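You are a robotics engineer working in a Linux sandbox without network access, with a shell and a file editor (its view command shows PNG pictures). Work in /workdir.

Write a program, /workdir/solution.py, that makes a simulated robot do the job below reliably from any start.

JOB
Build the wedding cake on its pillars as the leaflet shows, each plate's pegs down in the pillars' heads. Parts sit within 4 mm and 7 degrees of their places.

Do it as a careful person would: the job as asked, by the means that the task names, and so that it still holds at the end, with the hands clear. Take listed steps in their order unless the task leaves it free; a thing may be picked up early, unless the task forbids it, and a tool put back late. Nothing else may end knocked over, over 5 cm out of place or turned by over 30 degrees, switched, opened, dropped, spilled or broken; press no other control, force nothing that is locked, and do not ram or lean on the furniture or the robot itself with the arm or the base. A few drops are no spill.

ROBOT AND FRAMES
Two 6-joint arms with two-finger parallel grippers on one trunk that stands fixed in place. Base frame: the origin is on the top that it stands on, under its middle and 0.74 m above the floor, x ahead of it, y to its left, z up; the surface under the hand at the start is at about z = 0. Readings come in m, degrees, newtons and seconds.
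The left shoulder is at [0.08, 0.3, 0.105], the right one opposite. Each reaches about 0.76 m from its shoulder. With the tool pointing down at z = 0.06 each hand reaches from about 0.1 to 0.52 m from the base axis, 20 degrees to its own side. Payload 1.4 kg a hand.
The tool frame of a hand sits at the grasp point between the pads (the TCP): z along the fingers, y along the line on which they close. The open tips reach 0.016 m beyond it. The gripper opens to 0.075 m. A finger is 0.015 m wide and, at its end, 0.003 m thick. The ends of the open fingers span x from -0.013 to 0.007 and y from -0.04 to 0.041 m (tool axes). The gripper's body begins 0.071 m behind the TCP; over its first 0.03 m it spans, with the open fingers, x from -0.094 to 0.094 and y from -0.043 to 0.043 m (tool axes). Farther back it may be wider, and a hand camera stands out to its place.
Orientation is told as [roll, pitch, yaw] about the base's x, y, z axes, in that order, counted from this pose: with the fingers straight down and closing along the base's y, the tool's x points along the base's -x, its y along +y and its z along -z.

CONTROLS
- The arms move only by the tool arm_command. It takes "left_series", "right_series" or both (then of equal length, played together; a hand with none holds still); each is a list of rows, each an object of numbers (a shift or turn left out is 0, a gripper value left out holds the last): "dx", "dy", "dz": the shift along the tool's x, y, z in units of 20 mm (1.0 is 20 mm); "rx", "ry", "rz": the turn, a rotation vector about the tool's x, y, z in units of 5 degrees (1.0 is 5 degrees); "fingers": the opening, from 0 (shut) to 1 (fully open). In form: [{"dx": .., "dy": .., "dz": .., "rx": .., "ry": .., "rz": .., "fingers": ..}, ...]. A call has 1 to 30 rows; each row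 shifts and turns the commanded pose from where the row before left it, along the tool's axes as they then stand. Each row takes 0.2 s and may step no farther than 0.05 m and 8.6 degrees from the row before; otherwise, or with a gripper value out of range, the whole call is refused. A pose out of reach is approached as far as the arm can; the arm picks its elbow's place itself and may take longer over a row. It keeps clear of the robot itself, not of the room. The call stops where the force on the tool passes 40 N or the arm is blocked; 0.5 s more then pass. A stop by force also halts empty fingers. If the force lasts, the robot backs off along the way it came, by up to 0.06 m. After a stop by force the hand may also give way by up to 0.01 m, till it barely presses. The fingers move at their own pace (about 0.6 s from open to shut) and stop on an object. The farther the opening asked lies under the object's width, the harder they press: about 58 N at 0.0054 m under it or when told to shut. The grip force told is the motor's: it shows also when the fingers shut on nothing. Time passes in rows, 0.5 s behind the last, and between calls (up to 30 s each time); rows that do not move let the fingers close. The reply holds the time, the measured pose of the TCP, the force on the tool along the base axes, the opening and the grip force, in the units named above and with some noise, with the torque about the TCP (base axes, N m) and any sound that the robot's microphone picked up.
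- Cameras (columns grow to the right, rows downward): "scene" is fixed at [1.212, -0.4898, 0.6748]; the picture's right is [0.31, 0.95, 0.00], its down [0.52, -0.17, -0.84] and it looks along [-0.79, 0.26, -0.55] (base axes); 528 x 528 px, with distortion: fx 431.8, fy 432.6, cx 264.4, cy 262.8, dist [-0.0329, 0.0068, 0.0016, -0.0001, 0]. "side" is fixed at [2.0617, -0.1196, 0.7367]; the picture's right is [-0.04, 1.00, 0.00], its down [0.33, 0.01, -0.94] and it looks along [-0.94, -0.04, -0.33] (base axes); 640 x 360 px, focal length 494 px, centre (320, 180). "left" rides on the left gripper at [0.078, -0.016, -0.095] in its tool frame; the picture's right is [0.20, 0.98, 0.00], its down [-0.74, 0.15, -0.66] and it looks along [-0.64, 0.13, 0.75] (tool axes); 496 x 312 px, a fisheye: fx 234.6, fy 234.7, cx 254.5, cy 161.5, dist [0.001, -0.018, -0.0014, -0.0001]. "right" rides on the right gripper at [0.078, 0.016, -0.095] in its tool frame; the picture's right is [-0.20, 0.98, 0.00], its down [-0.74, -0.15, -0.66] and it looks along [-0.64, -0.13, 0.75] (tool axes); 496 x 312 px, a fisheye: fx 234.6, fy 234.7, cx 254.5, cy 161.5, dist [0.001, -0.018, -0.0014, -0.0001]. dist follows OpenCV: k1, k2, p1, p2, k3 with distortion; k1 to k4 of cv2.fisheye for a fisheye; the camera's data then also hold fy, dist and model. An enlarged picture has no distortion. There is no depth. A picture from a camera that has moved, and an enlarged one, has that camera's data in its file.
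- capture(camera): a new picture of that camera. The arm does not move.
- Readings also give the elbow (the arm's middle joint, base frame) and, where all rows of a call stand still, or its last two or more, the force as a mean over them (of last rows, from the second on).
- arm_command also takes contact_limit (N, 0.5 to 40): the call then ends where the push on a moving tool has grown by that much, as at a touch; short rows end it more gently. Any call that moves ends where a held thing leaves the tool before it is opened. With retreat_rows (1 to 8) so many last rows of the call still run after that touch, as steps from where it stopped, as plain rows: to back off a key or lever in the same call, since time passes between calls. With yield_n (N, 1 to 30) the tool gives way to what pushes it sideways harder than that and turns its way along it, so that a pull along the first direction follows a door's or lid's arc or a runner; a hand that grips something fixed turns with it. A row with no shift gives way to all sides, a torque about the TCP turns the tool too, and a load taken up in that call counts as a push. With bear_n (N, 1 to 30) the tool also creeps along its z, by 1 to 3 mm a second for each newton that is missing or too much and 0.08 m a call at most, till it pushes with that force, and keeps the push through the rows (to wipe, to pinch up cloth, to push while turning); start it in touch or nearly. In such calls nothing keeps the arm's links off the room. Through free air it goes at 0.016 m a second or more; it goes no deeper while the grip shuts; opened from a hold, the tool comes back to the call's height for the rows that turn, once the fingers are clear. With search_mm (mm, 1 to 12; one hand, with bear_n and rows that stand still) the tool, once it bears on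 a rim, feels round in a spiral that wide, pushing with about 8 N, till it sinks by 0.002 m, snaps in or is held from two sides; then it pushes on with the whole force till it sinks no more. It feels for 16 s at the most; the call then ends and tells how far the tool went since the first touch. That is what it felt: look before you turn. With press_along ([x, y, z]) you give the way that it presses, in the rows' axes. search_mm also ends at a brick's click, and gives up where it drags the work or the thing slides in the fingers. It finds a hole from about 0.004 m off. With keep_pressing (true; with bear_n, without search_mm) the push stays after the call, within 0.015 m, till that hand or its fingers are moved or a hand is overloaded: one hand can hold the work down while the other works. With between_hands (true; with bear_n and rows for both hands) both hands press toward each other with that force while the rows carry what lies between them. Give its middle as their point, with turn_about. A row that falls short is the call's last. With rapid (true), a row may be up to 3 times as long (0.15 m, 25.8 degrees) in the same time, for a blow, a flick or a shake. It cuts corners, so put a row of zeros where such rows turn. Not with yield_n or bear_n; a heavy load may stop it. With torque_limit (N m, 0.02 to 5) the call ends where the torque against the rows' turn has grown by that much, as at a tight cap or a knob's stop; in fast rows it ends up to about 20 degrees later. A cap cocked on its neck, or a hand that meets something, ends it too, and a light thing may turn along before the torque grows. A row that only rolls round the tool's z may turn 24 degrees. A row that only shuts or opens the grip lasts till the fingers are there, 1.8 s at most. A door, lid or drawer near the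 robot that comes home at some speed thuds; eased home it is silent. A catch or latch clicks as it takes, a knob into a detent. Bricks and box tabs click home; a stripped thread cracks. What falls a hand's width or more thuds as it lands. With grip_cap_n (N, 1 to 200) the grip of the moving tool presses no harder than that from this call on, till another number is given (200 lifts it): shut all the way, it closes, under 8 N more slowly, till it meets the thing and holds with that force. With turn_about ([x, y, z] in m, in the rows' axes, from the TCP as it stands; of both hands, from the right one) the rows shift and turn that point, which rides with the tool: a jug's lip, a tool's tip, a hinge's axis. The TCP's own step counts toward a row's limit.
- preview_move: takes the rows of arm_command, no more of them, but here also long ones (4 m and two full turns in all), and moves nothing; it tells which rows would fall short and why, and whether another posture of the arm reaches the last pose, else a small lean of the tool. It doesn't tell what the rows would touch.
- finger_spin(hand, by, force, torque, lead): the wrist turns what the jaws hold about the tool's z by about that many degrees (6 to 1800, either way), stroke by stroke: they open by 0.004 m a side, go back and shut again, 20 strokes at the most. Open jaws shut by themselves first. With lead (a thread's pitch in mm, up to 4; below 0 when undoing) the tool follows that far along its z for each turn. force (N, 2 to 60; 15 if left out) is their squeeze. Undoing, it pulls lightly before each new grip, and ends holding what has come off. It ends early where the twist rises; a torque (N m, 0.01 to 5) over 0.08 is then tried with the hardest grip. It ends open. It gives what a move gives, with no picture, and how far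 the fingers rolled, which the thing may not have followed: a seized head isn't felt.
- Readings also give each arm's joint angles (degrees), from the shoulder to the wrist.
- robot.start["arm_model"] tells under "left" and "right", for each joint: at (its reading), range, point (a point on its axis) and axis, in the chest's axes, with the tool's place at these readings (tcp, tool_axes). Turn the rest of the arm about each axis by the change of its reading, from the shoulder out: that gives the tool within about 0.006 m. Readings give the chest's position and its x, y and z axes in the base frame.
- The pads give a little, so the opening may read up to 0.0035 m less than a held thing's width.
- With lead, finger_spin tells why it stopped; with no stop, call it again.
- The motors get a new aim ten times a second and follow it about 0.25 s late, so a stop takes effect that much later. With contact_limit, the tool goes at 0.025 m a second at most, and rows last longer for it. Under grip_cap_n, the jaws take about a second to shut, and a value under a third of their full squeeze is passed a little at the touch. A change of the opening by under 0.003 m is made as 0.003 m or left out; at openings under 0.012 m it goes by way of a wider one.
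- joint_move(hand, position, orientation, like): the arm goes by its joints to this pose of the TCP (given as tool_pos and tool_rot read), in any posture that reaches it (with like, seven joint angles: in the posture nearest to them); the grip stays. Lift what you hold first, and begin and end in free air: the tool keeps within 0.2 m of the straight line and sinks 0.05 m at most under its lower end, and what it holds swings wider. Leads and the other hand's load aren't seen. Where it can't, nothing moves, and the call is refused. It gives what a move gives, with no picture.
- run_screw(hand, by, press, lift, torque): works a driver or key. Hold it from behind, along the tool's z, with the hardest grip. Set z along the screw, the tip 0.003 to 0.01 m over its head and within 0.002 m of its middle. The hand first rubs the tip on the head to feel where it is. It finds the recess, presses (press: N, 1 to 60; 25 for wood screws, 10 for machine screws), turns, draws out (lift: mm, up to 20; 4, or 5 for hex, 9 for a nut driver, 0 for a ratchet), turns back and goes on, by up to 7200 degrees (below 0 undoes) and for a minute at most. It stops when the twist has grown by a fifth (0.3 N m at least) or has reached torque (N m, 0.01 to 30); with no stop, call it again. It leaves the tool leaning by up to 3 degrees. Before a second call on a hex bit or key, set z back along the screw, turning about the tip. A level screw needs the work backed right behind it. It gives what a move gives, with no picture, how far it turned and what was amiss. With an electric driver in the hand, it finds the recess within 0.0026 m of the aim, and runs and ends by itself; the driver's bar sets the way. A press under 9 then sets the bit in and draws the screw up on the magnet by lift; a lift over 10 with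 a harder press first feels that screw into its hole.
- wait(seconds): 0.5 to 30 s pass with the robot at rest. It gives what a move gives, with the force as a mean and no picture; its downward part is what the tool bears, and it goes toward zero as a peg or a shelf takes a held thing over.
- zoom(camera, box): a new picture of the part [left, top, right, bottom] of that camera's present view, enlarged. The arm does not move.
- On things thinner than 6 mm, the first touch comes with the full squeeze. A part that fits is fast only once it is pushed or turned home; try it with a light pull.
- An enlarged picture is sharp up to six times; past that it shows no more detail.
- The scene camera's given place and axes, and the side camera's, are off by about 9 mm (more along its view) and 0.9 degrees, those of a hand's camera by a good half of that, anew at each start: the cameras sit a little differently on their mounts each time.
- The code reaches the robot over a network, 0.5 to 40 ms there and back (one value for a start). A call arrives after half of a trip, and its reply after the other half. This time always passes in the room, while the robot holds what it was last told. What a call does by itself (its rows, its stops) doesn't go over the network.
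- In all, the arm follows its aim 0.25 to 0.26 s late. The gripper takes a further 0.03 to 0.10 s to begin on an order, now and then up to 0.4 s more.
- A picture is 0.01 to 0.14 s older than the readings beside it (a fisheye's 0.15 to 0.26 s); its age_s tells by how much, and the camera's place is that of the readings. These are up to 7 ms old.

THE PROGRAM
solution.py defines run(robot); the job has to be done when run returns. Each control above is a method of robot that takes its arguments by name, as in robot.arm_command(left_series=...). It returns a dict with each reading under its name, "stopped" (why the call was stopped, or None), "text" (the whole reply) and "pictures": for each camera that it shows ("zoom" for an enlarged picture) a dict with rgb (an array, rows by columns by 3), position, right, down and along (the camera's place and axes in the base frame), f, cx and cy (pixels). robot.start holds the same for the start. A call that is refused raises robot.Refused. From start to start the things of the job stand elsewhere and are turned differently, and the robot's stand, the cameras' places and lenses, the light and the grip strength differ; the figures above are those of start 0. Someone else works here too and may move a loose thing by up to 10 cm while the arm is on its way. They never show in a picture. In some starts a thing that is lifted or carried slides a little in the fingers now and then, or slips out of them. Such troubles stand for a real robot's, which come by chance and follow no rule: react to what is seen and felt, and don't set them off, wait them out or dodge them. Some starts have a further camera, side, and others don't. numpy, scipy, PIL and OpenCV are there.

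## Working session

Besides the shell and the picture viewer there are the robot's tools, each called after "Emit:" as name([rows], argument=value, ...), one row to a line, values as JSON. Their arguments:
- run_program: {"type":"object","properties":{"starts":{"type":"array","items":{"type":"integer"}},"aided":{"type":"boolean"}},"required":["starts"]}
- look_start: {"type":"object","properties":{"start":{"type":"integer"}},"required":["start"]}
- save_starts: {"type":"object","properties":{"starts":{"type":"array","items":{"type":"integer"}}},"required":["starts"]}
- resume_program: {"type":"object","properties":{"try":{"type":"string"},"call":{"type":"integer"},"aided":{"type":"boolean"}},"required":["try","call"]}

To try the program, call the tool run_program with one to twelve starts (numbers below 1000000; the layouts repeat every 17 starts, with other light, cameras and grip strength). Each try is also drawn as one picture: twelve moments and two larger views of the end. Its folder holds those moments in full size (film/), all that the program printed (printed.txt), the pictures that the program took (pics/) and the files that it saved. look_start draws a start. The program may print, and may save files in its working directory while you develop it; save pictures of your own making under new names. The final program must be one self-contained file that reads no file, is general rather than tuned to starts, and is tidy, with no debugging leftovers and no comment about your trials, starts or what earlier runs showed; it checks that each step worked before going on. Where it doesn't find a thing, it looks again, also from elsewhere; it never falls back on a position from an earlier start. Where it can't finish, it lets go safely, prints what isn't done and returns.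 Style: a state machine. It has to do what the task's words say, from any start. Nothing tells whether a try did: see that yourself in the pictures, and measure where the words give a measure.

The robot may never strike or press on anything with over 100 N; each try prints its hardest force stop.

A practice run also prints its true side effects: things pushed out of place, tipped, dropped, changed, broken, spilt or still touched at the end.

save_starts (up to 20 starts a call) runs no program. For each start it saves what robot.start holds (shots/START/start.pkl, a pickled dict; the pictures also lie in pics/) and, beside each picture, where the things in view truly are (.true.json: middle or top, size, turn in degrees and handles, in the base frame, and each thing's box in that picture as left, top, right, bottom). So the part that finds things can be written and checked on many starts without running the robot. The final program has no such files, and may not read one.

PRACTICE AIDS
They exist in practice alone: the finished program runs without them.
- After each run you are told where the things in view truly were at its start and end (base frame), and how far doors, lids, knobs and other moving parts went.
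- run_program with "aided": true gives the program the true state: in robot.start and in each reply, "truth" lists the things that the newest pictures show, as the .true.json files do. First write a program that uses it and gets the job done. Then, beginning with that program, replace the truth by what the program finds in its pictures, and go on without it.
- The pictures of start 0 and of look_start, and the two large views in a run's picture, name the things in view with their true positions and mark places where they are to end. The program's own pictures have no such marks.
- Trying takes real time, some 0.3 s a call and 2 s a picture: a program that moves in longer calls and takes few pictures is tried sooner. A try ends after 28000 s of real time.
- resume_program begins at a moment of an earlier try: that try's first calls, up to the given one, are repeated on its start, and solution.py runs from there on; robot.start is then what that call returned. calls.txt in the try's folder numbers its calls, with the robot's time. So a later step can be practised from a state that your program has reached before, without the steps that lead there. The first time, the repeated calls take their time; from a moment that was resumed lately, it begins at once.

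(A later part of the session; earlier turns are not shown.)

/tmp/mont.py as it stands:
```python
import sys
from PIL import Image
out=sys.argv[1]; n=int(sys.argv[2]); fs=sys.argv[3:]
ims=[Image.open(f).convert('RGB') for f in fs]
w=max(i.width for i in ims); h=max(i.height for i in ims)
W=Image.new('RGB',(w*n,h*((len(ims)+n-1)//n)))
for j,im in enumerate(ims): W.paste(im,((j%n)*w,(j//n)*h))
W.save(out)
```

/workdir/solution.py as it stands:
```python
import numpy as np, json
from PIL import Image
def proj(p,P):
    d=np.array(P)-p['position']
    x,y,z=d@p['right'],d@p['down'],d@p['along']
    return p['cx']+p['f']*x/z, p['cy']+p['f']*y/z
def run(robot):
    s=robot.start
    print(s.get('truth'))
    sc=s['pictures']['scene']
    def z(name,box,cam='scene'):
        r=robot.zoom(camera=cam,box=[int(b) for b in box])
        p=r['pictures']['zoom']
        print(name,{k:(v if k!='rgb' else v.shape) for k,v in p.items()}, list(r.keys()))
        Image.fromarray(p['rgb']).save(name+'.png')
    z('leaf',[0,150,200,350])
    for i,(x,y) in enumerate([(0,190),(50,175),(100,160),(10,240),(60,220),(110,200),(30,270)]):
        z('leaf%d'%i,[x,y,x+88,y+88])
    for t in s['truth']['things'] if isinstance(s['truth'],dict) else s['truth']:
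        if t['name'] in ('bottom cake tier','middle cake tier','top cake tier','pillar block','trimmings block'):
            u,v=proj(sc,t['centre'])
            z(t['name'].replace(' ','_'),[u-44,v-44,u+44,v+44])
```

View /tmp/a.png

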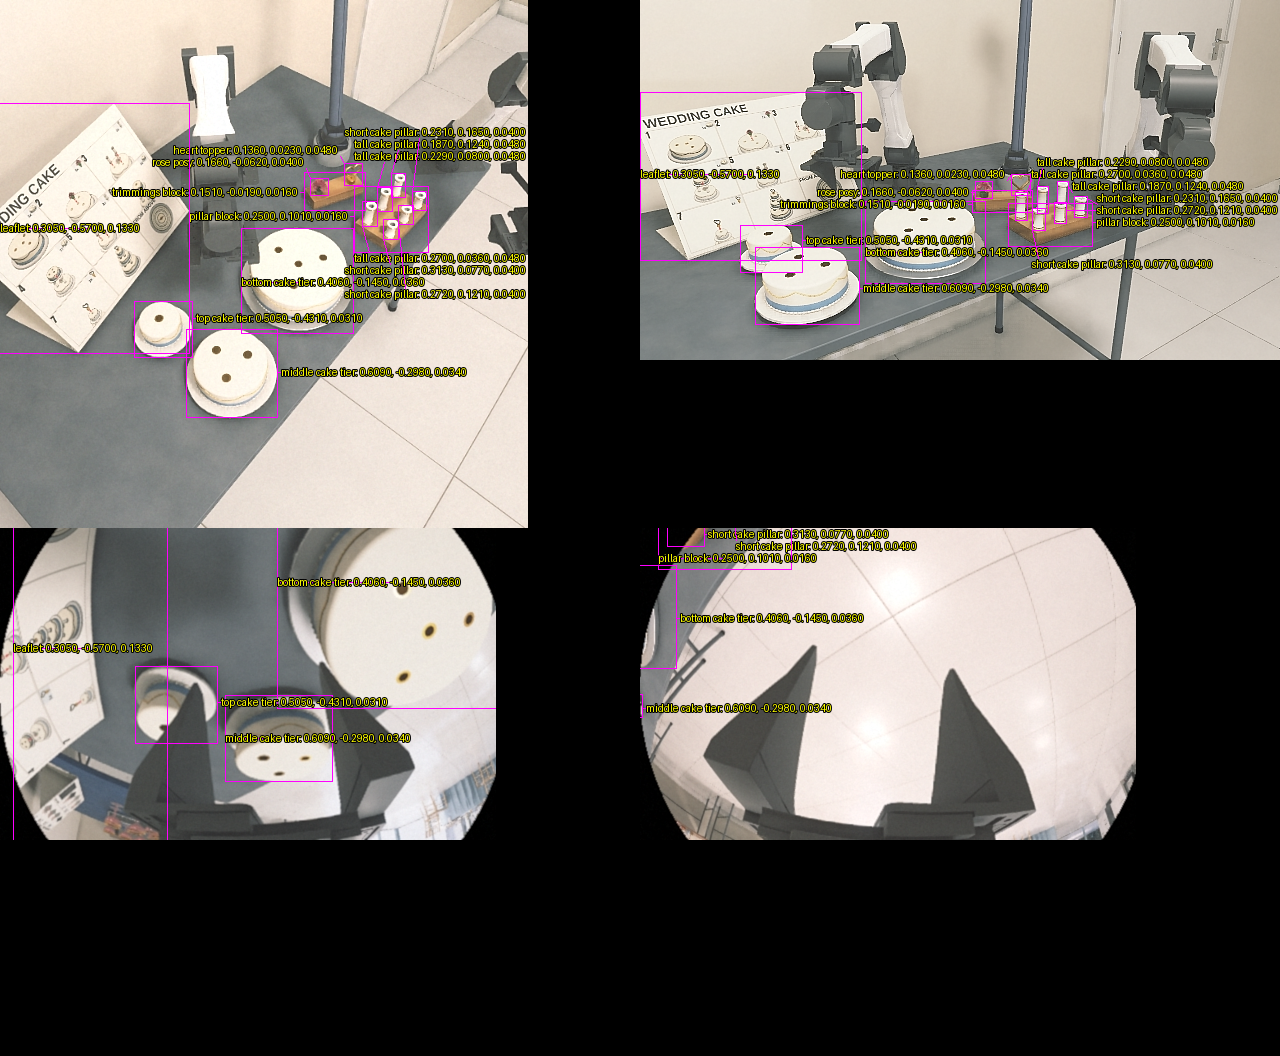

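```bash
mkdir -p /workdir/dev; cd /workdir/dev; cat > base0.py <<'E'
import numpy as np, json, pickle, cv2
from PIL import Image
from scipy.spatial.transform import Rotation as Rot
R0=np.diag([-1.,1.,-1.])
def rpy2R(rpy): return Rot.from_euler('xyz',rpy,degrees=True).as_matrix()@R0
def R2rpy(R): return Rot.from_matrix(R@R0.T).as_euler('xyz',degrees=True)
def rv(v): return Rot.from_rotvec(v).as_matrix()
def vr(R): return Rot.from_matrix(R).as_rotvec()
def unit(v): v=np.asarray(v,float); return v/np.linalg.norm(v)
class Kin:
    def __init__(s,model,chest):
        idx=[0,1,3,4,5,6]
        s.at=np.radians(np.array(model['at'])[idx]); s.rng=np.radians(np.array(model['range'])[idx])
        s.pt=np.array(model['point'])[idx]+chest; s.ax=np.array([unit(model['axis'][i]) for i in idx])
        s.tcp=np.array(model['tcp'])+chest; s.R=Rot.from_matrix(np.array(model['tool_axes']).T).as_matrix()
    def fk(s,q,full=False):
        R=np.eye(3);t=np.zeros(3);P=[];A=[]
        for i in range(6):
            P.append(R@s.pt[i]+t);A.append(R@s.ax[i])
            Ri=cv2.Rodrigues(s.ax[i]*(q[i]-s.at[i]))[0]
            t=t+R@(s.pt[i]-Ri@s.pt[i]);R=R@Ri
        p=R@s.tcp+t
        if full: return p,R@s.R,np.array(P),np.array(A)
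        return p,R@s.R
    def jac(s,q):
        p,R,P,A=s.fk(q,True)
        return p,R,np.vstack([np.cross(A,p-P).T,A.T])
    def ik(s,p,R,q0=None):
        best=None
        seeds=[q0] if q0 is not None else []
        seeds+=[s.at,s.at+np.array([0,.5,0,-1,0,0])]
        for q in seeds:
            q=np.array(q,float)
            for it in range(80):
                pc,Rc,J=s.jac(q)
                e=np.r_[p-pc,0.2*vr(R@Rc.T)];J=J*np.array([1,1,1,.2,.2,.2])[:,None]
                if np.linalg.norm(e)<1e-5:break
                dq=np.linalg.solve(J.T@J+1e-5*np.eye(6),J.T@e)
                dq*=min(1,.4/np.abs(dq).max())
                q=np.clip(q+dq,s.rng[:,0],s.rng[:,1])
            err=np.linalg.norm(e)
            if best is None or err<best[1]:best=(q,err)
            if err<1e-4:break
        return best
def proj(p,P):
    d=np.array(P)-p['position']
    x,y,z=d@p['right'],d@p['down'],d@p['along']
    if p.get('model')=='fisheye':
        r=np.hypot(x,y);th=np.arctan2(r,z);k=p['dist'];td=th*(1+k[0]*th**2+k[1]*th**4+k[2]*th**6+k[3]*th**8)
        return p['cx']+p['f']*td*x/r,p['cy']+p['fy']*td*y/r
    return p['cx']+p['f']*x/z, p['cy']+p['f']*y/z
def toolR(z,x):
    z=unit(z);x=np.asarray(x,float);x=unit(x-z*(x@z));return np.c_[x,np.cross(z,x),z]
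class Bot:
    def __init__(s,robot):
        s.r=robot;s.last=robot.start;s.cmd={};s.log=[];s.truth=robot.start.get('truth')
        s.cams=dict(robot.start['pictures'])
        s.kin={h:Kin(robot.start['arm_model'][h],np.array(robot.start['chest position'])) for h in ('left','right')} if 'arm_model' in robot.start else None
        for h in ('left','right'): s.cmd[h]=s.pose(h)
    def pose(s,h): return np.array(s.last[h+'_tool_pos']),rpy2R(s.last[h+'_tool_rot'])
    def q(s,h): return np.radians(np.array(s.last[h+'_joint angles'])[[0,1,3,4,5,6]])
    def take(s,r):
        if 'time' in r and 'right_tool_pos' in r: s.last=r
        if r.get('truth'): s.truth=r['truth']
        for c,p in r.get('pictures',{}).items(): s.cams[c]=p
        return r
    def rows(s,h,p,R,step=0.03,ang=7,n=None):
        p0,R0_=s.cmd[h];w=vr(R0_.T@R)
        n=n or max(1,int(np.ceil(max(np.linalg.norm(p-p0)/step,np.degrees(np.linalg.norm(w))/ang))))
        out=[]
        for i in range(n):
            Ri=R0_@rv(w*i/n);d=Ri.T@(p-p0)/n/0.02;a=np.degrees(w/n)/5
            out.append(dict(dx=d[0],dy=d[1],dz=d[2],rx=a[0],ry=a[1],rz=a[2]))
        return [{k:float(v) for k,v in r.items()} for r in out]
    def go(s,h,p,R=None,fingers=None,step=0.03,ang=7,n=None,tail=0,**kw):
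        p=np.array(p,float);R=s.cmd[h][1] if R is None else R
        rows=s.rows(h,p,R,step,ang,n)+[{'dx':0.0} for _ in range(tail)]
        if fingers is not None: rows[0]['fingers']=float(fingers)
        for i in range(0,len(rows),30):
            r=s.take(s.r.arm_command(**{h+'_series':rows[i:i+30]},**kw))
            if r['stopped']: print('STOP',r['stopped'])
        s.cmd[h]=(p,R)
        return r
    def show(s,h,tag=''):
        p,R=s.pose(h);pc,Rc=s.cmd[h]
        print(tag,h,'t',s.last['time'],'p',p,'err mm',np.round((p-pc)*1e3,1),'deg',np.round(np.degrees(vr(R@Rc.T)),1),'F',s.last[h+'_force'],'T',s.last[h+'_torque'],'w',s.last[h+'_grip_width'],s.last[h+'_finger_force'],'q',s.last[h+'_joint angles'])
    def save(s,name,p):
        Image.fromarray(p['rgb']).save(name+'.png')
        d={k:(v.tolist() if hasattr(v,'tolist') else v) for k,v in p.items() if k!='rgb'}
        d['readings']={k:v for k,v in s.last.items() if k.startswith(('left_','right_'))}
        d['truth']=s.truth
        json.dump(d,open(name+'.json','w'))
    def cap(s,cam,name):
        r=s.take(s.r.capture(camera=cam));s.save(name,r['pictures'][cam]);return r['pictures'][cam]
    def zoom(s,cam,P,half,name):
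        u,v=proj(s.cams[cam],P);H,W=s.cams[cam]['rgb'].shape[:2];hh=half*H/W
        u=np.clip(u,half,W-half);v=np.clip(v,hh,H-hh)
        r=s.take(s.r.zoom(camera=cam,box=[int(u-half),int(v-hh),int(u+half),int(v+hh)]));s.save(name,r['pictures']['zoom']);return r['pictures']['zoom']
    def thing(s,name,i=0):
        return [t for t in s.truth if t['name']==name][i]
E
cat > e1.py <<'E'
def run(robot):
    b=Bot(robot)
    r=b.go('right',[0.40,-0.3,0.22]);print(r['text'],list(r['pictures']));b.show('right')
    r=b.take(robot.wait(seconds=1));b.show('right')
    for i in range(3):
        b.go('right',b.cmd['right'][0]);b.show('right')
    b.zoom('scene',b.pose('right')[0]+[0,0,.06],70,'g0')
    b.go('right',[0.45,-0.3,0.22],rpy2R([0,0,90]));b.show('right')
    b.zoom('scene',b.pose('right')[0]+[0,0,.06],70,'g1')
    b.go('right',[0.45,-0.3,0.22],rpy2R([0,0,-90]));b.show('right')
    b.zoom('scene',b.pose('right')[0]+[0,0,.06],70,'g2')
    b.go('right',[0.45,-0.3,0.22],rpy2R([0,0,0]));b.show('right')
    b.go('right',[0.52,-0.15,0.2],toolR([1,.4,-.2],[0,0,-1]));b.show('right')
    b.go('right',[0.52,-0.15,0.2],toolR([1,.6,-.0],[0,-1,0]),fingers=0.3);b.show('right')
    b.zoom('scene',b.pose('right')[0]-b.pose('right')[1][:,2]*.05,70,'g3')
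    b.zoom('scene',b.pose('right')[0],44,'g4')
    b.cap('right','h0')
    r=b.zoom('right',b.pose('right')[0],80,'h1'); print({k:v for k,v in r.items() if k!='rgb'},r['rgb'].shape)
    b.go('left',[0.35,0.1,0.2],toolR([1,-1,-.3],[0,0,-1]));b.show('left')
    b.cap('left','h2')
    b.go('right',[0.52,-0.15,0.2],toolR([1,.6,-.0],[0,-1,0]),fingers=0.0);b.show('right')
    b.cap('right','h3')
    print(robot.preview_move(right_series=[{'dz':10}])['text'])
E
cat base0.py e1.py > ../solution.py
```

```text
(no output)
```

Emit:
run_program(starts=[0], aided=true)

```text
start 0: the program ran to its end; ended at 24 s after 22 calls; force stops 1, the hardest at 40 N; side effects: cake bottom is still touched; picture: runs/004_start0/film.png
truly, at the start (base frame, m): bottom cake tier middle [0.376, -0.157, 0.036], turned 133.0 degrees; middle cake tier middle [0.599, -0.284, 0.034], turned 138.0 degrees; top cake tier middle [0.46, -0.392, 0.031], turned 131.0 degrees; tall cake pillar middle [0.278, -0.017, 0.048], turned -48.0 degrees; tall cake pillar middle [0.238, 0.028, 0.048], turned -48.0 degrees; tall cake pillar middle [0.198, 0.073, 0.048], turned -48.0 degrees; short cake pillar middle [0.323, 0.023, 0.04], turned -48.0 degrees; short cake pillar middle [0.283, 0.068, 0.04], turned -48.0 degrees; short cake pillar middle [0.243, 0.113, 0.04], turned -48.0 degrees; rose posy middle [0.198, -0.094, 0.04], turned -41.0 degrees; heart topper middle [0.13, -0.035, 0.048], turned 139.0 degrees; pillar block middle [0.261, 0.048, 0.016], turned 132.0 degrees; leaflet middle [0.388, -0.636, 0.133], turned 147.0 degrees; trimmings block middle [0.164, -0.065, 0.016], turned 139.0 degrees
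truly, at the end (base frame, m): bottom cake tier middle [0.377, -0.157, 0.036], turned 133.0 degrees; middle cake tier middle [0.599, -0.284, 0.034], turned 138.0 degrees; top cake tier middle [0.46, -0.392, 0.031], turned 131.0 degrees; tall cake pillar middle [0.278, -0.017, 0.048], turned -48.0 degrees; tall cake pillar middle [0.238, 0.028, 0.048], turned -48.0 degrees; tall cake pillar middle [0.198, 0.073, 0.048], turned -48.0 degrees; short cake pillar middle [0.323, 0.023, 0.04], turned -48.0 degrees; short cake pillar middle [0.283, 0.068, 0.04], turned -48.0 degrees; short cake pillar middle [0.243, 0.113, 0.04], turned -48.0 degrees; rose posy middle [0.198, -0.094, 0.04], turned -41.0 degrees; heart topper middle [0.13, -0.035, 0.048], turned 139.0 degrees; pillar block middle [0.261, 0.048, 0.016], turned 132.0 degrees; trimmings block middle [0.164, -0.065, 0.016], turned 139.0 degrees
0.3974 -0.2978  0.1541] err mm [ -2.6   2.2 -65.9] deg [-0.  -0.2  0. ] F [2.4, 0.3, -0.1] T [-0.02, 0.01, 0.01] w 0.0749 0.0 q [0.2, 25.6, 0.0, 66.5, 87.8, 89.9, 0.3]
 right t 3.0 p [ 0.3973 -0.2978  0.1541] err mm [ -2.7   2.2 -65.9] deg [-0.  -0.2  0. ] F [1.8, -0.8, 0.3] T [0.01, -0.03, -0.02] w 0.0749 0.0 q [0.2, 25.6, 0.0, 66.5, 87.8, 89.9, 0.3]
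 right t 3.7 p [ 0.3973 -0.2978  0.1541] err mm [ -2.7   2.2 -65.9] deg [-0.  -0.2  0. ] F [2.7, -0.1, -0.7] T [-0.02, 0.0, 0.04] w 0.0749 0.1 q [0.2, 25.6, 0.0, 66.5, 87.8, 89.9, 0.3]
 right t 4.5 p [ 0.3973 -0.2978  0.1541] err mm [ -2.7   2.2 -65.9] deg [-0.  -0.2  0. ] F [1.1, -0.1, 0.1] T [-0.01, -0.03, -0.02] w 0.0749 0.0 q [0.2, 25.6, 0.0, 66.5, 87.8, 89.9, 0.3]
 right t 6.0 p [ 0.4097 -0.299   0.1523] err mm [-40.3   1.  -67.7] deg [  0.4  -0.4 -66. ] F [-3.8, 0.3, -2.3] T [0.0, -0.05, -0.06] w 0.0749 0.0 q [2.7, 27.5, 0.0, 64.0, 88.0, 89.9, -21.3]
 right t 11.2 p [ 0.4098 -0.3003  0.1513] err mm [-40.2  -0.3 -68.7] deg [  0.4  -0.4 -34. ] F [-5.7, 1.2, -4.6] T [0.01, -0.09, -0.01] w 0.0749 0.1 q [-6.6, 11.9, 0.0, 85.5, 82.0, 89.7, 117.4]
 right t 14.6 p [ 0.4102 -0.3001  0.1513] err mm [-39.8  -0.1 -68.7] deg [  0.5  -0.5 -34.4] F [-3.7, 0.0, -2.3] T [-0.01, -0.04, -0.03] w 0.0749 0.0 q [-3.9, 26.5, 0.0, 65.7, 87.3, 89.7, 30.6]
 right t 17.7 p [ 0.554  -0.2127  0.1468] err mm [ 34.  -62.7 -53.2] deg [  0.9  -2.1 -33.4] F [-15.1, -1.4, 22.2] T [0.99, 3.97, 0.83] w 0.0749 0.1 q [19.2, 11.8, 0.0, 124.8, -36.8, 120.2, 5.7]
STOP stopped in row 4 (right hand): the force on the tool passed its limit at 40 N (the readings are from after the stop); the commanded pose is now the measured one
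 right t 19.0 p [ 0.5539 -0.1973  0.1584] err mm [ 33.9 -47.3 -41.6] deg [ 82.5  19.2 -36. ] F [-12.7, 0.4, 8.6] T [0.34, 1.73, 0.11] w 0.0221 0.0 q [21.9, 12.8, 0.0, 125.2, -43.2, 121.2, -4.6]
{'position': array([ 0.457 , -0.1757,  0.0851]), 'right': array([0.1701, 0.9822, 0.0789]), 'down': array([-0.6018,  0.0401,  0.7976]), 'along': array([ 0.7804, -0.1832,  0.5979]), 'f': 686.4, 'cx': 242.9, 'cy': 254.1, 'age_s': 0.162} (496, 496, 3)
 left t 22.9 p [0.3496 0.1007 0.1984] err mm [-0.4  0.7 -1.6] deg [0.2 0.1 0.4] F [0.3, -0.3, 2.1] T [0.03, 0.08, 0.08] w 0.0749 0.0 q [27.0, -31.9, 0.0, 143.9, -9.2, 72.8, -3.9]
 right t 23.9 p [ 0.5543 -0.1974  0.1582] err mm [ 34.3 -47.4 -41.8] deg [ 82.4  19.3 -36.2] F [-9.2, 0.4, 8.3] T [0.33, 1.48, 0.09] w 0.0 42.9 q [21.9, 12.9, 0.0, 125.0, -42.8, 121.4, -4.6]
every row is in reach
```

```bash
cd /workdir/runs/004_start0; head -40 printed.txt | cut -c1-400; python3 /tmp/mont.py /tmp/a.png 3 g0.png g1.png g2.png g3.png h1.png h2.png; ls pics
```

```text
time: 0.8
left_tool_pos: [0.3997, 0.2973, 0.1087]
left_tool_rot: [-0.2, -0.4, 0.0]
left_force: [1.2, -0.4, 0.3]
left_torque: [0.01, 0.02, -0.02]
left_grip_width: 0.0749
left_finger_force: 0.0
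left_joint angles: [0.3, 24.6, 0.0, 78.3, 76.8, 89.8, 0.3]
left_elbow: [0.1901, 0.299, 0.3451]
right_tool_pos: [0.3974, -0.2976, 0.1541]
right_tool_rot: [0.1, -0.1, -0.1]
right_force: [6.7, 0.4, 2.6]
right_torque: [-0.01, -0.01, 0.0]
right_grip_width: 0.0749
right_finger_force: 0.1
right_joint angles: [0.3, 25.6, 0.0, 66.5, 87.8, 89.9, 0.4]
right_elbow: [0.1942, -0.2991, 0.343]
right hand out of reach, approached as far as the arm can: row 1 (row 1: joint 4 at its end (1 is at the shoulder); short by 0.008 m and 0.0 degrees)
right joints allow a turn about the tool's z of: [120.0, -120.0]
chest position: [-0.0001, -0.0, 0.1049]
chest axes: [[1.0, 0.0, 0.0], [0.0, 1.0, 0.0], [0.0, 0.0, 1.0]] []
 right t 0.8 p [ 0.3974 -0.2976  0.1541] err mm [ -2.6   2.4 -65.9] deg [-0.  -0.2  0. ] F [6.7, 0.4, 2.6] T [-0.01, -0.01, 0.0] w 0.0749 0.1 q [0.3, 25.6, 0.0, 66.5, 87.8, 89.9, 0.4]
 right t 2.3 p [ 0.3974 -0.2978  0.1541] err mm [ -2.6   2.2 -65.9] deg [-0.  -0.2  0. ] F [2.4, 0.3, -0.1] T [-0.02, 0.01, 0.01] w 0.0749 0.0 q [0.2, 25.6, 0.0, 66.5, 87.8, 89.9, 0.3]
 right t 3.0 p [ 0.3973 -0.2978  0.1541] err mm [ -2.7   2.2 -65.9] deg [-0.  -0.2  0. ] F [1.8, -0.8, 0.3] T [0.01, -0.03, -0.02] w 0.0749 0.0 q [0.2, 25.6, 0.0, 66.5, 87.8, 89.9, 0.3]
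 right t 3.7 p [ 0.3973 -0.2978  0.1541] err mm [ -2.7   2.2 -65.9] deg [-0.  -0.2  0. ] F [2.7, -0.1, -0.7] T [-0.02, 0.0, 0.04] w 0.0749 0.1 q [0.2, 25.6, 0.0, 66.5, 87.8, 89.9, 0.3]
 right t 4.5 p [ 0.3973 -0.2978  0.1541] err mm [ -2.7   2.2 -65.9] deg [-0.  -0.2  0. ] F [1.1, -0.1, 0.1] T [-0.01, -0.03, -0.02] w 0.0749 0.0 q [0.2, 25.6, 0.0, 66.5, 87.8, 89.9, 0.3]
 right t 6.0 p [ 0.4097 -0.299   0.1523] err mm [-40.3   1.  -67.7] deg [  0.4  -0.4 -66. ] F [-3.8, 0.3, -2.3] T [0.0, -0.05, -0.06] w 0.0749 0.0 q [2.7, 27.5, 0.0, 64.0, 88.0, 89.9, -21.3]
 right t 11.2 p [ 0.4098 -0.3003  0.1513] err mm [-40.2  -0.3 -68.7] deg [  0.4  -0.4 -34. ] F [-5.7, 1.2, -4.6] T [0.01, -0.09, -0.01] w 0.0749 0.1 q [-6.6, 11.9, 0.0, 85.5, 82.0, 89.7, 117.4]
 right t 14.6 p [ 0.4102 -0.3001  0.1513] err mm [-39.8  -0.1 -68.7] deg [  0.5  -0.5 -34.4] F [-3.7, 0.0, -2.3] T [-0.01, -0.04, -0.03] w 0.0749 0.0 q [-3.9, 26.5, 0.0, 65.7, 87.3, 89.7, 30.6]
 right t 17.7 p [ 0.554  -0.2127  0.1468] err mm [ 34.  -62.7 -53.2] deg [  0.9  -2.1 -33.4] F [-15.1, -1.4, 22.2] T [0.99, 3.97, 0.83] w 0.0749 0.1 q [19.2, 11.8, 0.0, 124.8, -36.8, 120.2, 5.7]
STOP stopped in row 4 (right hand): the force on the tool passed its limit at 40 N (the readings are from after the stop); the commanded pose is now the measured one
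 right t 19.0 p [ 0.5539 -0.1973  0.1584] err mm [ 33.9 -47.3 -41.6] deg [ 82.5  19.2 -36. ] F [-12.7, 0.4, 8.6] T [0.34, 1.73, 0.11] w 0.0221 0.0 q [21.9, 12.8, 0.0, 125.2, -43.2, 121.2, -4.6]
{'position': array([ 0.457 , -0.1757,  0.0851]), 'right': array([0.1701, 0.9822, 0.0789]), 'down': array([-0.6018,  0.0401,  0.7976]), 'along': array([ 0.7804, -0.1832,  0.5979]), 'f': 686.4, 'cx': 242.9, 'cy': 254.1, 'age_s': 0.162} (496, 496, 3)
 left t 22.9 p [0.3496 0.1007 0.1984] err mm [-0.4  0.7 -1.6] deg [0.2 0.1 0.4] F [0.3, -0.3, 2.1] T [0.03, 0.08, 0.08] w 0.0749 0.0 q [27.0, -31.9, 0.0, 143.9, -9.2, 72.8, -3.9]
 right t 23.9 p [ 0.5543 -0.1974  0.1582] err mm [ 34.3 -47.4 -41.8] deg [ 82.4  19.3 -36.2] F [-9.2, 0.4, 8.3] T [0.33, 1.48, 0.09] w 0.0 42.9 q [21.9, 12.9, 0.0, 125.0, -42.8, 121.4, -4.6]
every row is in reach
000_left.json
000_left.png
000_right.json
000_right.png
000_scene.json
000_scene.png
000_side.json
000_side.png
006_zoom.json
006_zoom.png
009_zoom.json
009_zoom.png
012_zoom.json
012_zoom.png
017_zoom.json
017_zoom.png
018_zoom.json
018_zoom.png
019_right.json
019_right.png
020_zoom.json
020_zoom.png
023_left.json
023_left.png
025_right.json
025_right.png
```

View /tmp/a.png

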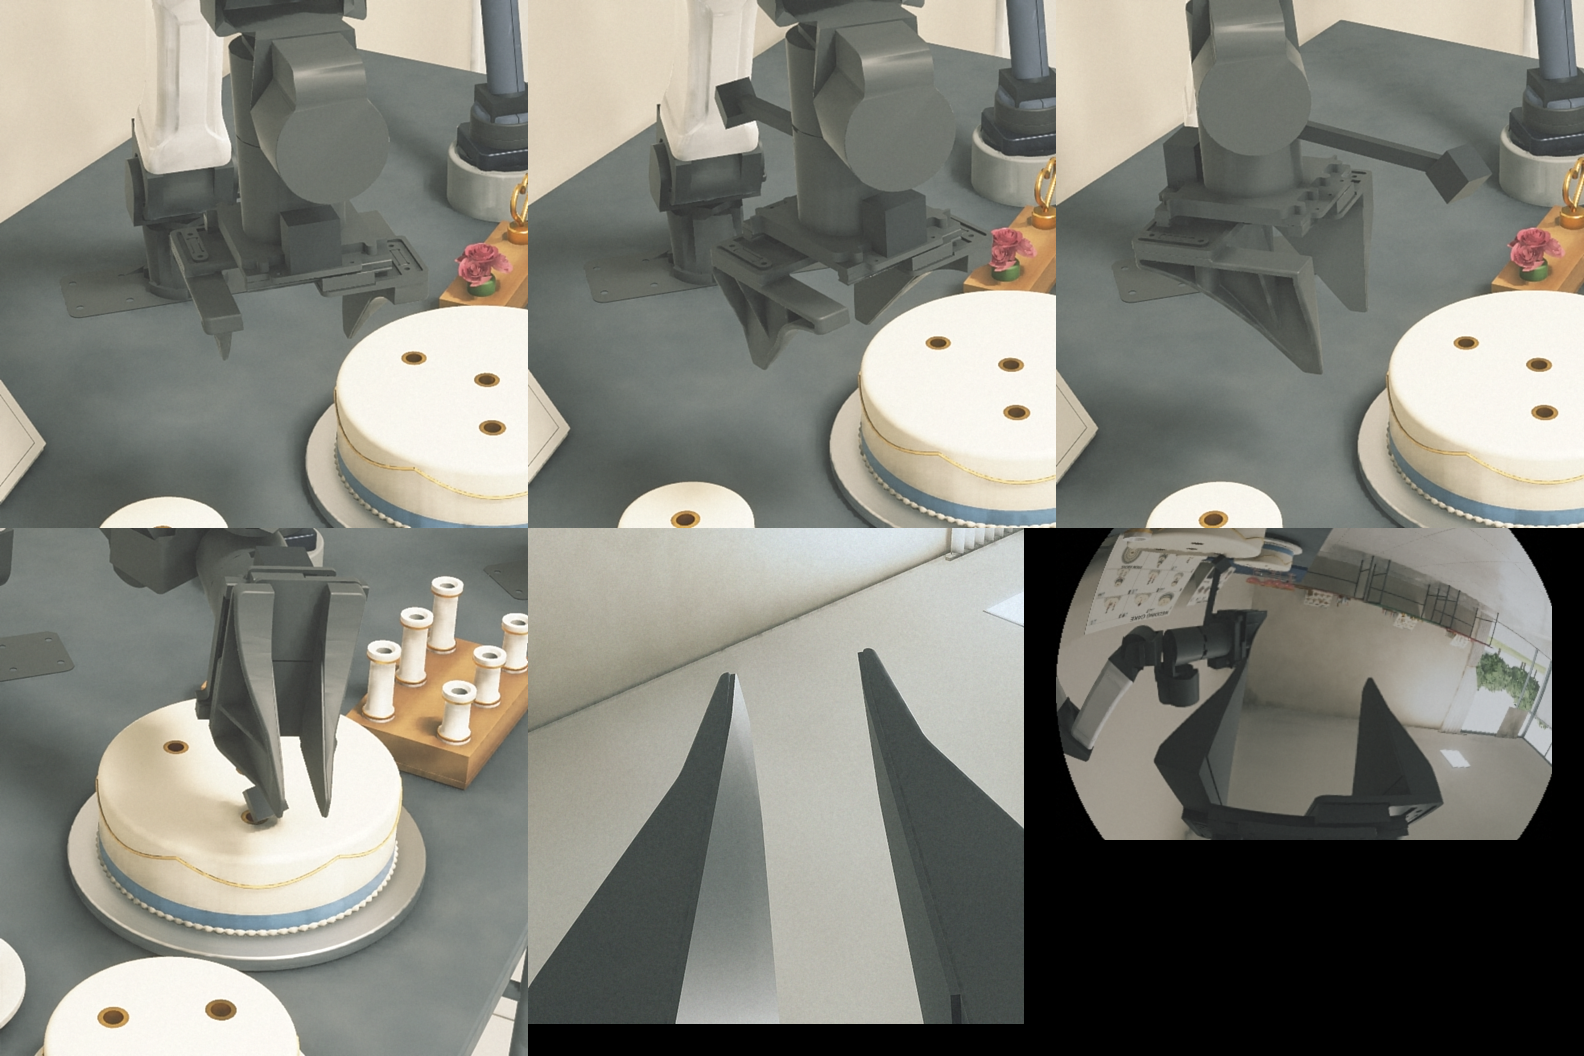

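```bash
cd /workdir/dev; cat > k1.py <<'E'
from base0 import *
np.set_printoptions(precision=4,suppress=True,linewidth=200)
s=pickle.load(open('../shots/0/start.pkl','rb'))
K={h:Kin(s['arm_model'][h],np.array(s['chest position'])) for h in ('left','right')}
for h in K:
    p,R,P,A=K[h].fk(np.radians([0,0,90,0,90,0]),True)
    print(h,p,'\n',R,'\n',P,'\n',A)
def tilted(az,tilt,roll=0):
    a,t=np.radians([az,tilt])
    z=np.array([np.cos(a)*np.sin(t),np.sin(a)*np.sin(t),-np.cos(t)])
    x=np.array([-np.cos(a)*np.cos(t),-np.sin(a)*np.cos(t),-np.sin(t)])
    return toolR(z,x)@rv([0,0,np.radians(roll)])
k=K['right']
for r in (0.15,0.2,0.3,0.35,0.4,0.5,0.6):
    out=[]
    for z in (0.06,0.12,0.16,0.22,0.26,0.30,0.35):
        ok=[t for t in range(-20,95,5) if k.ik(np.array([0.06+r,-0.3,z]),tilted(0,t))[1]<1e-3]
        out.append((z,min(ok),max(ok)) if ok else None)
    print(r,out)
for r in (0.25,0.3,0.35,0.4,0.45,0.5,0.55):
  for roll in (90,-90):
    for t in (70,80,90):
        q,e=k.ik(np.array([0.06+r,-0.3,0.015+(90-t<15)*0.03]),tilted(0,t,roll))
        print(r,roll,t,np.degrees(q).round(0),round(e,4))
E
python3 k1.py
```

```text
left [0.5652 0.2999 0.385 ] 
 [[-0.      0.0002  1.    ]
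 [-0.0001  1.     -0.0002]
 [-1.     -0.0001 -0.    ]] 
 [[0.0599 0.3    0.064 ]
 [0.0799 0.3    0.1049]
 [0.0799 0.3    0.3689]
 [0.3249 0.2999 0.429 ]
 [0.3989 0.3    0.4685]
 [0.4342 0.3    0.429 ]] 
 [[ 0.      0.     -1.    ]
 [ 0.0001  1.      0.    ]
 [ 0.0001  1.      0.    ]
 [ 0.0001  1.      0.    ]
 [ 0.0001 -0.      1.    ]
 [-1.      0.0002  0.    ]]
right [ 0.5652 -0.3     0.3849] 
 [[-0.0002 -0.0001  1.    ]
 [ 0.0001  1.      0.0001]
 [-1.      0.0001 -0.0002]] 
 [[ 0.0599 -0.3     0.064 ]
 [ 0.0799 -0.3     0.1049]
 [ 0.0799 -0.2999  0.3689]
 [ 0.3249 -0.2999  0.4289]
 [ 0.399  -0.3     0.4684]
 [ 0.4342 -0.3     0.4289]] 
 [[ 0.      0.      1.    ]
 [-0.0001  1.      0.    ]
 [-0.0001  1.     -0.    ]
 [-0.0001  1.     -0.    ]
 [-0.0002 -0.     -1.    ]
 [ 1.      0.0001 -0.0002]]
0.15 [(0.06, -20, 55), (0.12, -20, 60), (0.16, 0, 65), (0.22, 20, 80), (0.26, 30, 85), (0.3, 40, 90), (0.35, 50, 90)]
0.2 [(0.06, -20, 65), (0.12, -15, 70), (0.16, -5, 75), (0.22, 15, 90), (0.26, 25, 90), (0.3, 35, 90), (0.35, 45, 90)]
0.3 [(0.06, -20, 70), (0.12, -10, 85), (0.16, 0, 90), (0.22, 15, 90), (0.26, 20, 90), (0.3, 30, 90), (0.35, 40, 90)]
0.35 [(0.06, -15, 85), (0.12, -5, 90), (0.16, 5, 90), (0.22, 15, 90), (0.26, 25, 90), (0.3, 30, 90), (0.35, 45, 90)]
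0.4 [(0.06, -5, 85), (0.12, 5, 90), (0.16, 10, 90), (0.22, 20, 90), (0.26, 30, 90), (0.3, 35, 90), (0.35, 45, 90)]
0.5 [(0.06, 15, 90), (0.12, 20, 90), (0.16, 25, 90), (0.22, 35, 90), (0.26, 40, 90), (0.3, 50, 90), (0.35, 60, 90)]
0.6 [(0.06, 35, 90), (0.12, 40, 90), (0.16, 45, 90), (0.22, 55, 90), (0.26, 60, 90), (0.3, 65, 90), (0.35, 75, 90)]
0.25 90 70 [-25.  30. 175. -88.  67.  81.] 0.0686
0.25 90 80 [-83.  81. 175. -65.  21.   6.] 0.1934
0.25 90 90 [-148.   82.  175.  -13.  112.  -75.] 0.2793
0.25 -90 70 [ 25.  29. 175. -88. 114. -81.] 0.0684
0.25 -90 80 [ 71. 103. 175. -88. 153. -34.] 0.2177
0.25 -90 90 [173.  87. 174. -18.  97.  77.] 0.2251
0.3 90 70 [-17.  23. 175. -88.  74.  84.] 0.0249
0.3 90 80 [-18.  33. 175. -88.  72.  87.] 0.1015
0.3 90 90 [ 11. 108. 175. -88.  97. 118.] 0.5351
0.3 -90 70 [ 17.  23. 175. -88. 106. -84.] 0.025
0.3 -90 80 [ 18.  33. 175. -88. 108. -87.] 0.1011
0.3 -90 90 [173. 118. 175. -88.   6. 118.] 0.5059
0.35 90 70 [-13.  22. 169. -81.  78.  86.] 0.0
0.35 90 80 [-13.  27. 173. -88.  77.  88.] 0.0616
0.35 90 90 [-13.  50. 175. -88.  77.  90.] 0.2394
0.35 -90 70 [ 13.  22. 169. -81. 102. -86.] 0.0
0.35 -90 80 [ 13.  27. 173. -88. 103. -88.] 0.0613
0.35 -90 90 [ 13.  49. 175. -88. 103. -90.] 0.2391
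0.4 90 70 [-10.  25. 158. -72.  80.  86.] 0.0
0.4 90 80 [-11.  28. 160. -88.  80.  88.] 0.0012
0.4 90 90 [-11.  42. 166. -88.  79.  90.] 0.1614
0.4 -90 70 [ 10.  25. 158. -72. 100. -86.] 0.0
0.4 -90 80 [ 11.  28. 160. -88. 100. -88.] 0.0011
0.4 -90 90 [ 11.  42. 166. -88. 101. -90.] 0.1612
0.45 90 70 [ -9.  29. 146. -65.  82.  87.] 0.0
0.45 90 80 [ -9.  31. 149. -80.  81.  88.] 0.0
0.45 90 90 [ -9.  43. 149. -88.  81.  90.] 0.0765
0.45 -90 70 [  9.  29. 146. -65.  98. -87.] 0.0
0.45 -90 80 [  9.  31. 149. -80.  99. -88.] 0.0
0.45 -90 90 [  9.  43. 149. -88.  99. -90.] 0.0763
0.5 90 70 [ -7.  34. 134. -58.  83.  87.] 0.0
0.5 90 80 [ -7.  35. 137. -72.  83.  89.] 0.0
0.5 90 90 [ -7.  45. 136. -88.  83.  90.] 0.0169
0.5 -90 70 [  7.  34. 134. -58.  97. -87.] 0.0
0.5 -90 80 [  7.  35. 137. -72.  97. -89.] 0.0
0.5 -90 90 [  8.  45. 136. -88.  98. -90.] 0.0168
0.55 90 70 [ -6.  40. 121. -50.  84.  88.] 0.0
0.55 90 80 [ -6.  40. 124. -64.  84.  89.] 0.0
0.55 90 90 [ -7.  49. 123. -82.  83.  90.] 0.0
0.55 -90 70 [  6.  40. 121. -50.  96. -88.] 0.0
0.55 -90 80 [  6.  40. 124. -64.  96. -89.] 0.0
0.55 -90 90 [  7.  49. 123. -82.  97. -90.] 0.0
```

```bash
cd /workdir/dev; cat > k2.py <<'E'
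from base0 import *
np.set_printoptions(precision=4,suppress=True,linewidth=200)
def topview(p,z=0,res=0.002,x0=-0.3,x1=1.1,y0=-0.9,y1=0.5):
    X,Y=np.meshgrid(np.arange(x1,x0,-res),np.arange(y1,y0,-res),indexing='ij')
    P=np.stack([X,Y,np.full_like(X,z)],-1)-p['position']
    x=P@p['right']/(P@p['along']);y=P@p['down']/(P@p['along'])
    if 'dist' in p:
        k=p['dist'];r2=x*x+y*y;f=1+k[0]*r2+k[1]*r2*r2
        x,y=x*f+2*k[2]*x*y+k[3]*(r2+2*x*x),y*f+k[2]*(r2+2*y*y)+2*k[3]*x*y
    im=cv2.remap(p['rgb'],(p['cx']+p['f']*x).astype('f4'),(p['cy']+p.get('fy',p['f'])*y).astype('f4'),cv2.INTER_LINEAR)
    for g in np.arange(-1,1.2,0.1):
        c=(255,0,0) if abs(g)<1e-6 else (255,255,0)
        cv2.line(im,(0,int((x1-g)/res)),(8000,int((x1-g)/res)),c,1);cv2.line(im,(int((y1-g)/res),0),(int((y1-g)/res),8000),c,1)
    return im
ims=[topview(pickle.load(open(f'../shots/{i}/start.pkl','rb'))['pictures']['scene']) for i in (3,8,12,13)]
Image.fromarray(np.vstack([np.hstack(ims[:2]),np.hstack(ims[2:])])).save('/tmp/a.png')
E
python3 k2.py
```

```text
(no output)
```

View /tmp/a.png

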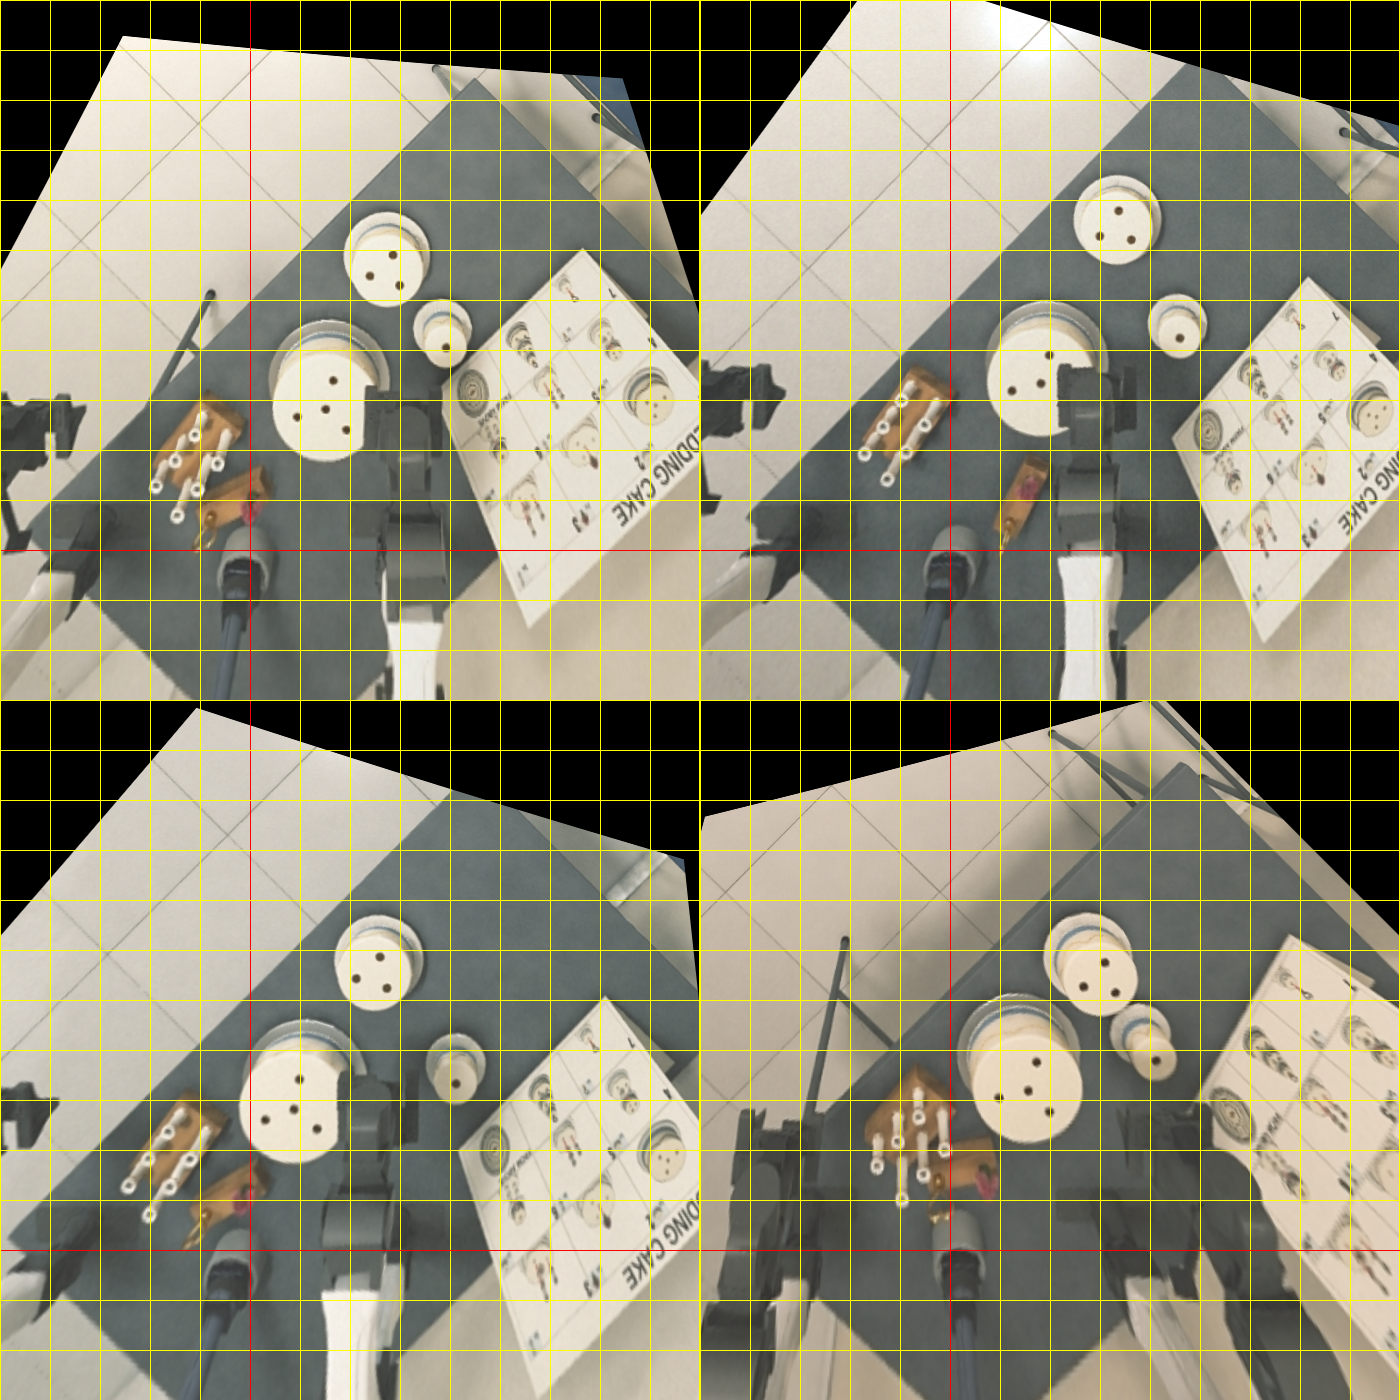

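```bash
cd /workdir/dev; cat >> base0.py <<'E'
    def goq(s,h,q1,fingers=None,speed=1.0,**kw):
        k=s.kin[h];q0,e=k.ik(*s.cmd[h],s.q(h))
        n=1
        while True:
            ps=[k.fk(q0+(q1-q0)*i/n) for i in range(n+1)];ps[0]=s.cmd[h]
            m=max(max(np.linalg.norm(a[0]-b[0])/0.035,np.degrees(np.linalg.norm(vr(a[1].T@b[1])))/7.5) for a,b in zip(ps,ps[1:]))/speed
            if m<=1:break
            n=max(n+1,int(n*m))
        rows=[]
        for a,b in zip(ps,ps[1:]):
            d=a[1].T@(b[0]-a[0])/0.02;w=np.degrees(vr(a[1].T@b[1]))/5
            rows.append(dict(zip(('dx','dy','dz','rx','ry','rz'),map(float,np.r_[d,w]))))
        if fingers is not None: rows[0]['fingers']=float(fingers)
        for i in range(0,len(rows),30):
            r=s.take(s.r.arm_command(**{h+'_series':rows[i:i+30]},**kw))
            if r['stopped'] or 'reach' in r['text']: print('STOP',r['stopped'],[l for l in r['text'].split('\n') if 'reach' in l])
        s.cmd[h]=ps[-1]
    def goto(s,h,p,R,**kw):
        q,e=s.kin[h].ik(np.array(p,float),R,s.q(h))
        assert e<1e-3,(h,p,e,np.degrees(q))
        s.goq(h,q,**kw)
def tilted(az,tilt,roll=0):
    a,t=np.radians([az,tilt])
    z=np.array([np.cos(a)*np.sin(t),np.sin(a)*np.sin(t),-np.cos(t)])
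    x=np.array([-np.cos(a)*np.cos(t),-np.sin(a)*np.cos(t),-np.sin(t)])
    return toolR(z,x)@rv([0,0,np.radians(roll)])
E
cat > e2.py <<'E'
def run(robot):
    b=Bot(robot)
    sc=b.cams['scene']
    b.goto('right',[0.42,-0.3,0.30],tilted(0,50));b.show('right')
    T={t['name']:t for t in b.truth}
    for n,h in (('bottom cake tier',60),('middle cake tier',50),('top cake tier',44),('pillar block',44),('trimmings block',44)):
        b.zoom('scene',T[n]['centre'],h,'s_'+n.split()[0])
    P=np.array([0.42,-0.05,0.36]);v=unit(P-sc['position'])
    z=unit(np.cross(v,[0,0,1.]));z=z if z[1]>0 else -z
    for name,x in (('y',np.cross(v,z)),('y2',-np.cross(v,z)),('x',v),('x2',-v)):
        R=toolR(z,x)
        q,e=b.kin['right'].ik(P,R,b.q('right'))
        print(name,e,np.degrees(q).round())
        if e>1e-3: continue
        for f in (1,0.15):
            b.goq('right',q,fingers=f);b.take(robot.wait(seconds=1));b.show('right')
            b.zoom('scene',P-z*0.11,100,'g_%s_%d'%(name,f*100))
            b.zoom('scene',P-z*0.03,50,'gg_%s_%d'%(name,f*100))
    b.goto('right',[0.42,-0.3,0.30],tilted(0,50),fingers=1);b.show('right')
    b.goto('right',[0.35,-0.35,0.32],tilted(-60,45));b.show('right')
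    b.cap('right','r0')
    lf=np.array(T['leaflet']['centre'])
    for i,d in enumerate(([0,0,0],[.1,-.1,0],[-.1,.1,0],[.14,-.06,-.07],[.04,.04,-.07],[-.06,.14,-.07])):
        b.zoom('right',lf+d,70,'lf%d'%i)
    b.goto('left',[0.55,0.15,0.11],tilted(-30,50));b.show('left')
    b.goto('left',[0.60,0.0,0.035],tilted(-65,62));b.show('left')
    b.cap('left','l0')
    for n in ('bottom cake tier','middle cake tier','top cake tier'):
        b.zoom('left',T[n]['centre'],90,'l_'+n.split()[0])
        b.zoom('left',np.array(T[n]['centre'])*[1,1,.3],45,'ll_'+n.split()[0])
E
cat base0.py e2.py > ../solution.py; cat > k3.py <<'E'
from base0 import *
s=pickle.load(open('../shots/13/start.pkl','rb'))
K={h:Kin(s['arm_model'][h],np.array(s['chest position'])) for h in ('left','right')}
for h,p,R in (('right',[0.42,-0.3,0.30],tilted(0,50)),('right',[0.35,-0.35,0.32],tilted(-60,45)),('left',[0.55,0.15,0.11],tilted(-30,50)),('left',[0.60,0.0,0.035],tilted(-65,62))):
    q,e=K[h].ik(np.array(p),R);print(np.degrees(q).round(),e,p+R@[.078,0,-.095])
E
python3 k3.py
```

```text
[-0. -8. 83. 55. 90. -0.] 5.380347075795632e-07 [ 0.29708834 -0.3         0.30131336]
[  6.   3.  58.  88. 130.  58.] 0.04487768137869158 [ 0.28883526 -0.24405957  0.33202082]
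[ 14.  21.  95.  15.  78. -10.] 1.1985926906646105e-07 [0.44355538 0.21145583 0.11131336]
[ 21.  50.  72.   4.  52. -24.] 7.319063568003876e-07 [0.54907501 0.109209   0.01072989]
```

```bash
cd /workdir/dev; sed -i "s/\[0.35,-0.35,0.32\],tilted(-60,45)/[0.42,-0.42,0.27],tilted(-60,55)/" e2.py k3.py; sed -i "s/\[0.60,0.0,0.035\],tilted(-65,62)/[0.62,-0.02,0.035],tilted(-65,62)/" e2.py k3.py; python3 k3.py; cat base0.py e2.py > ../solution.py
```

```text
[-0. -8. 83. 55. 90. -0.] 5.380347075795632e-07 [ 0.29708834 -0.3         0.30131336]
[ -4.   1.  82.  58. 132.  40.] 1.4751791548325106e-06 [ 0.3587208  -0.31386131  0.2605959 ]
[ 14.  21.  95.  15.  78. -10.] 1.1985926906646105e-07 [0.44355538 0.21145583 0.11131336]
[ 22.  57.  60.  10.  53. -24.] 1.7653605116363016e-06 [0.56907501 0.089209   0.01072989]
```

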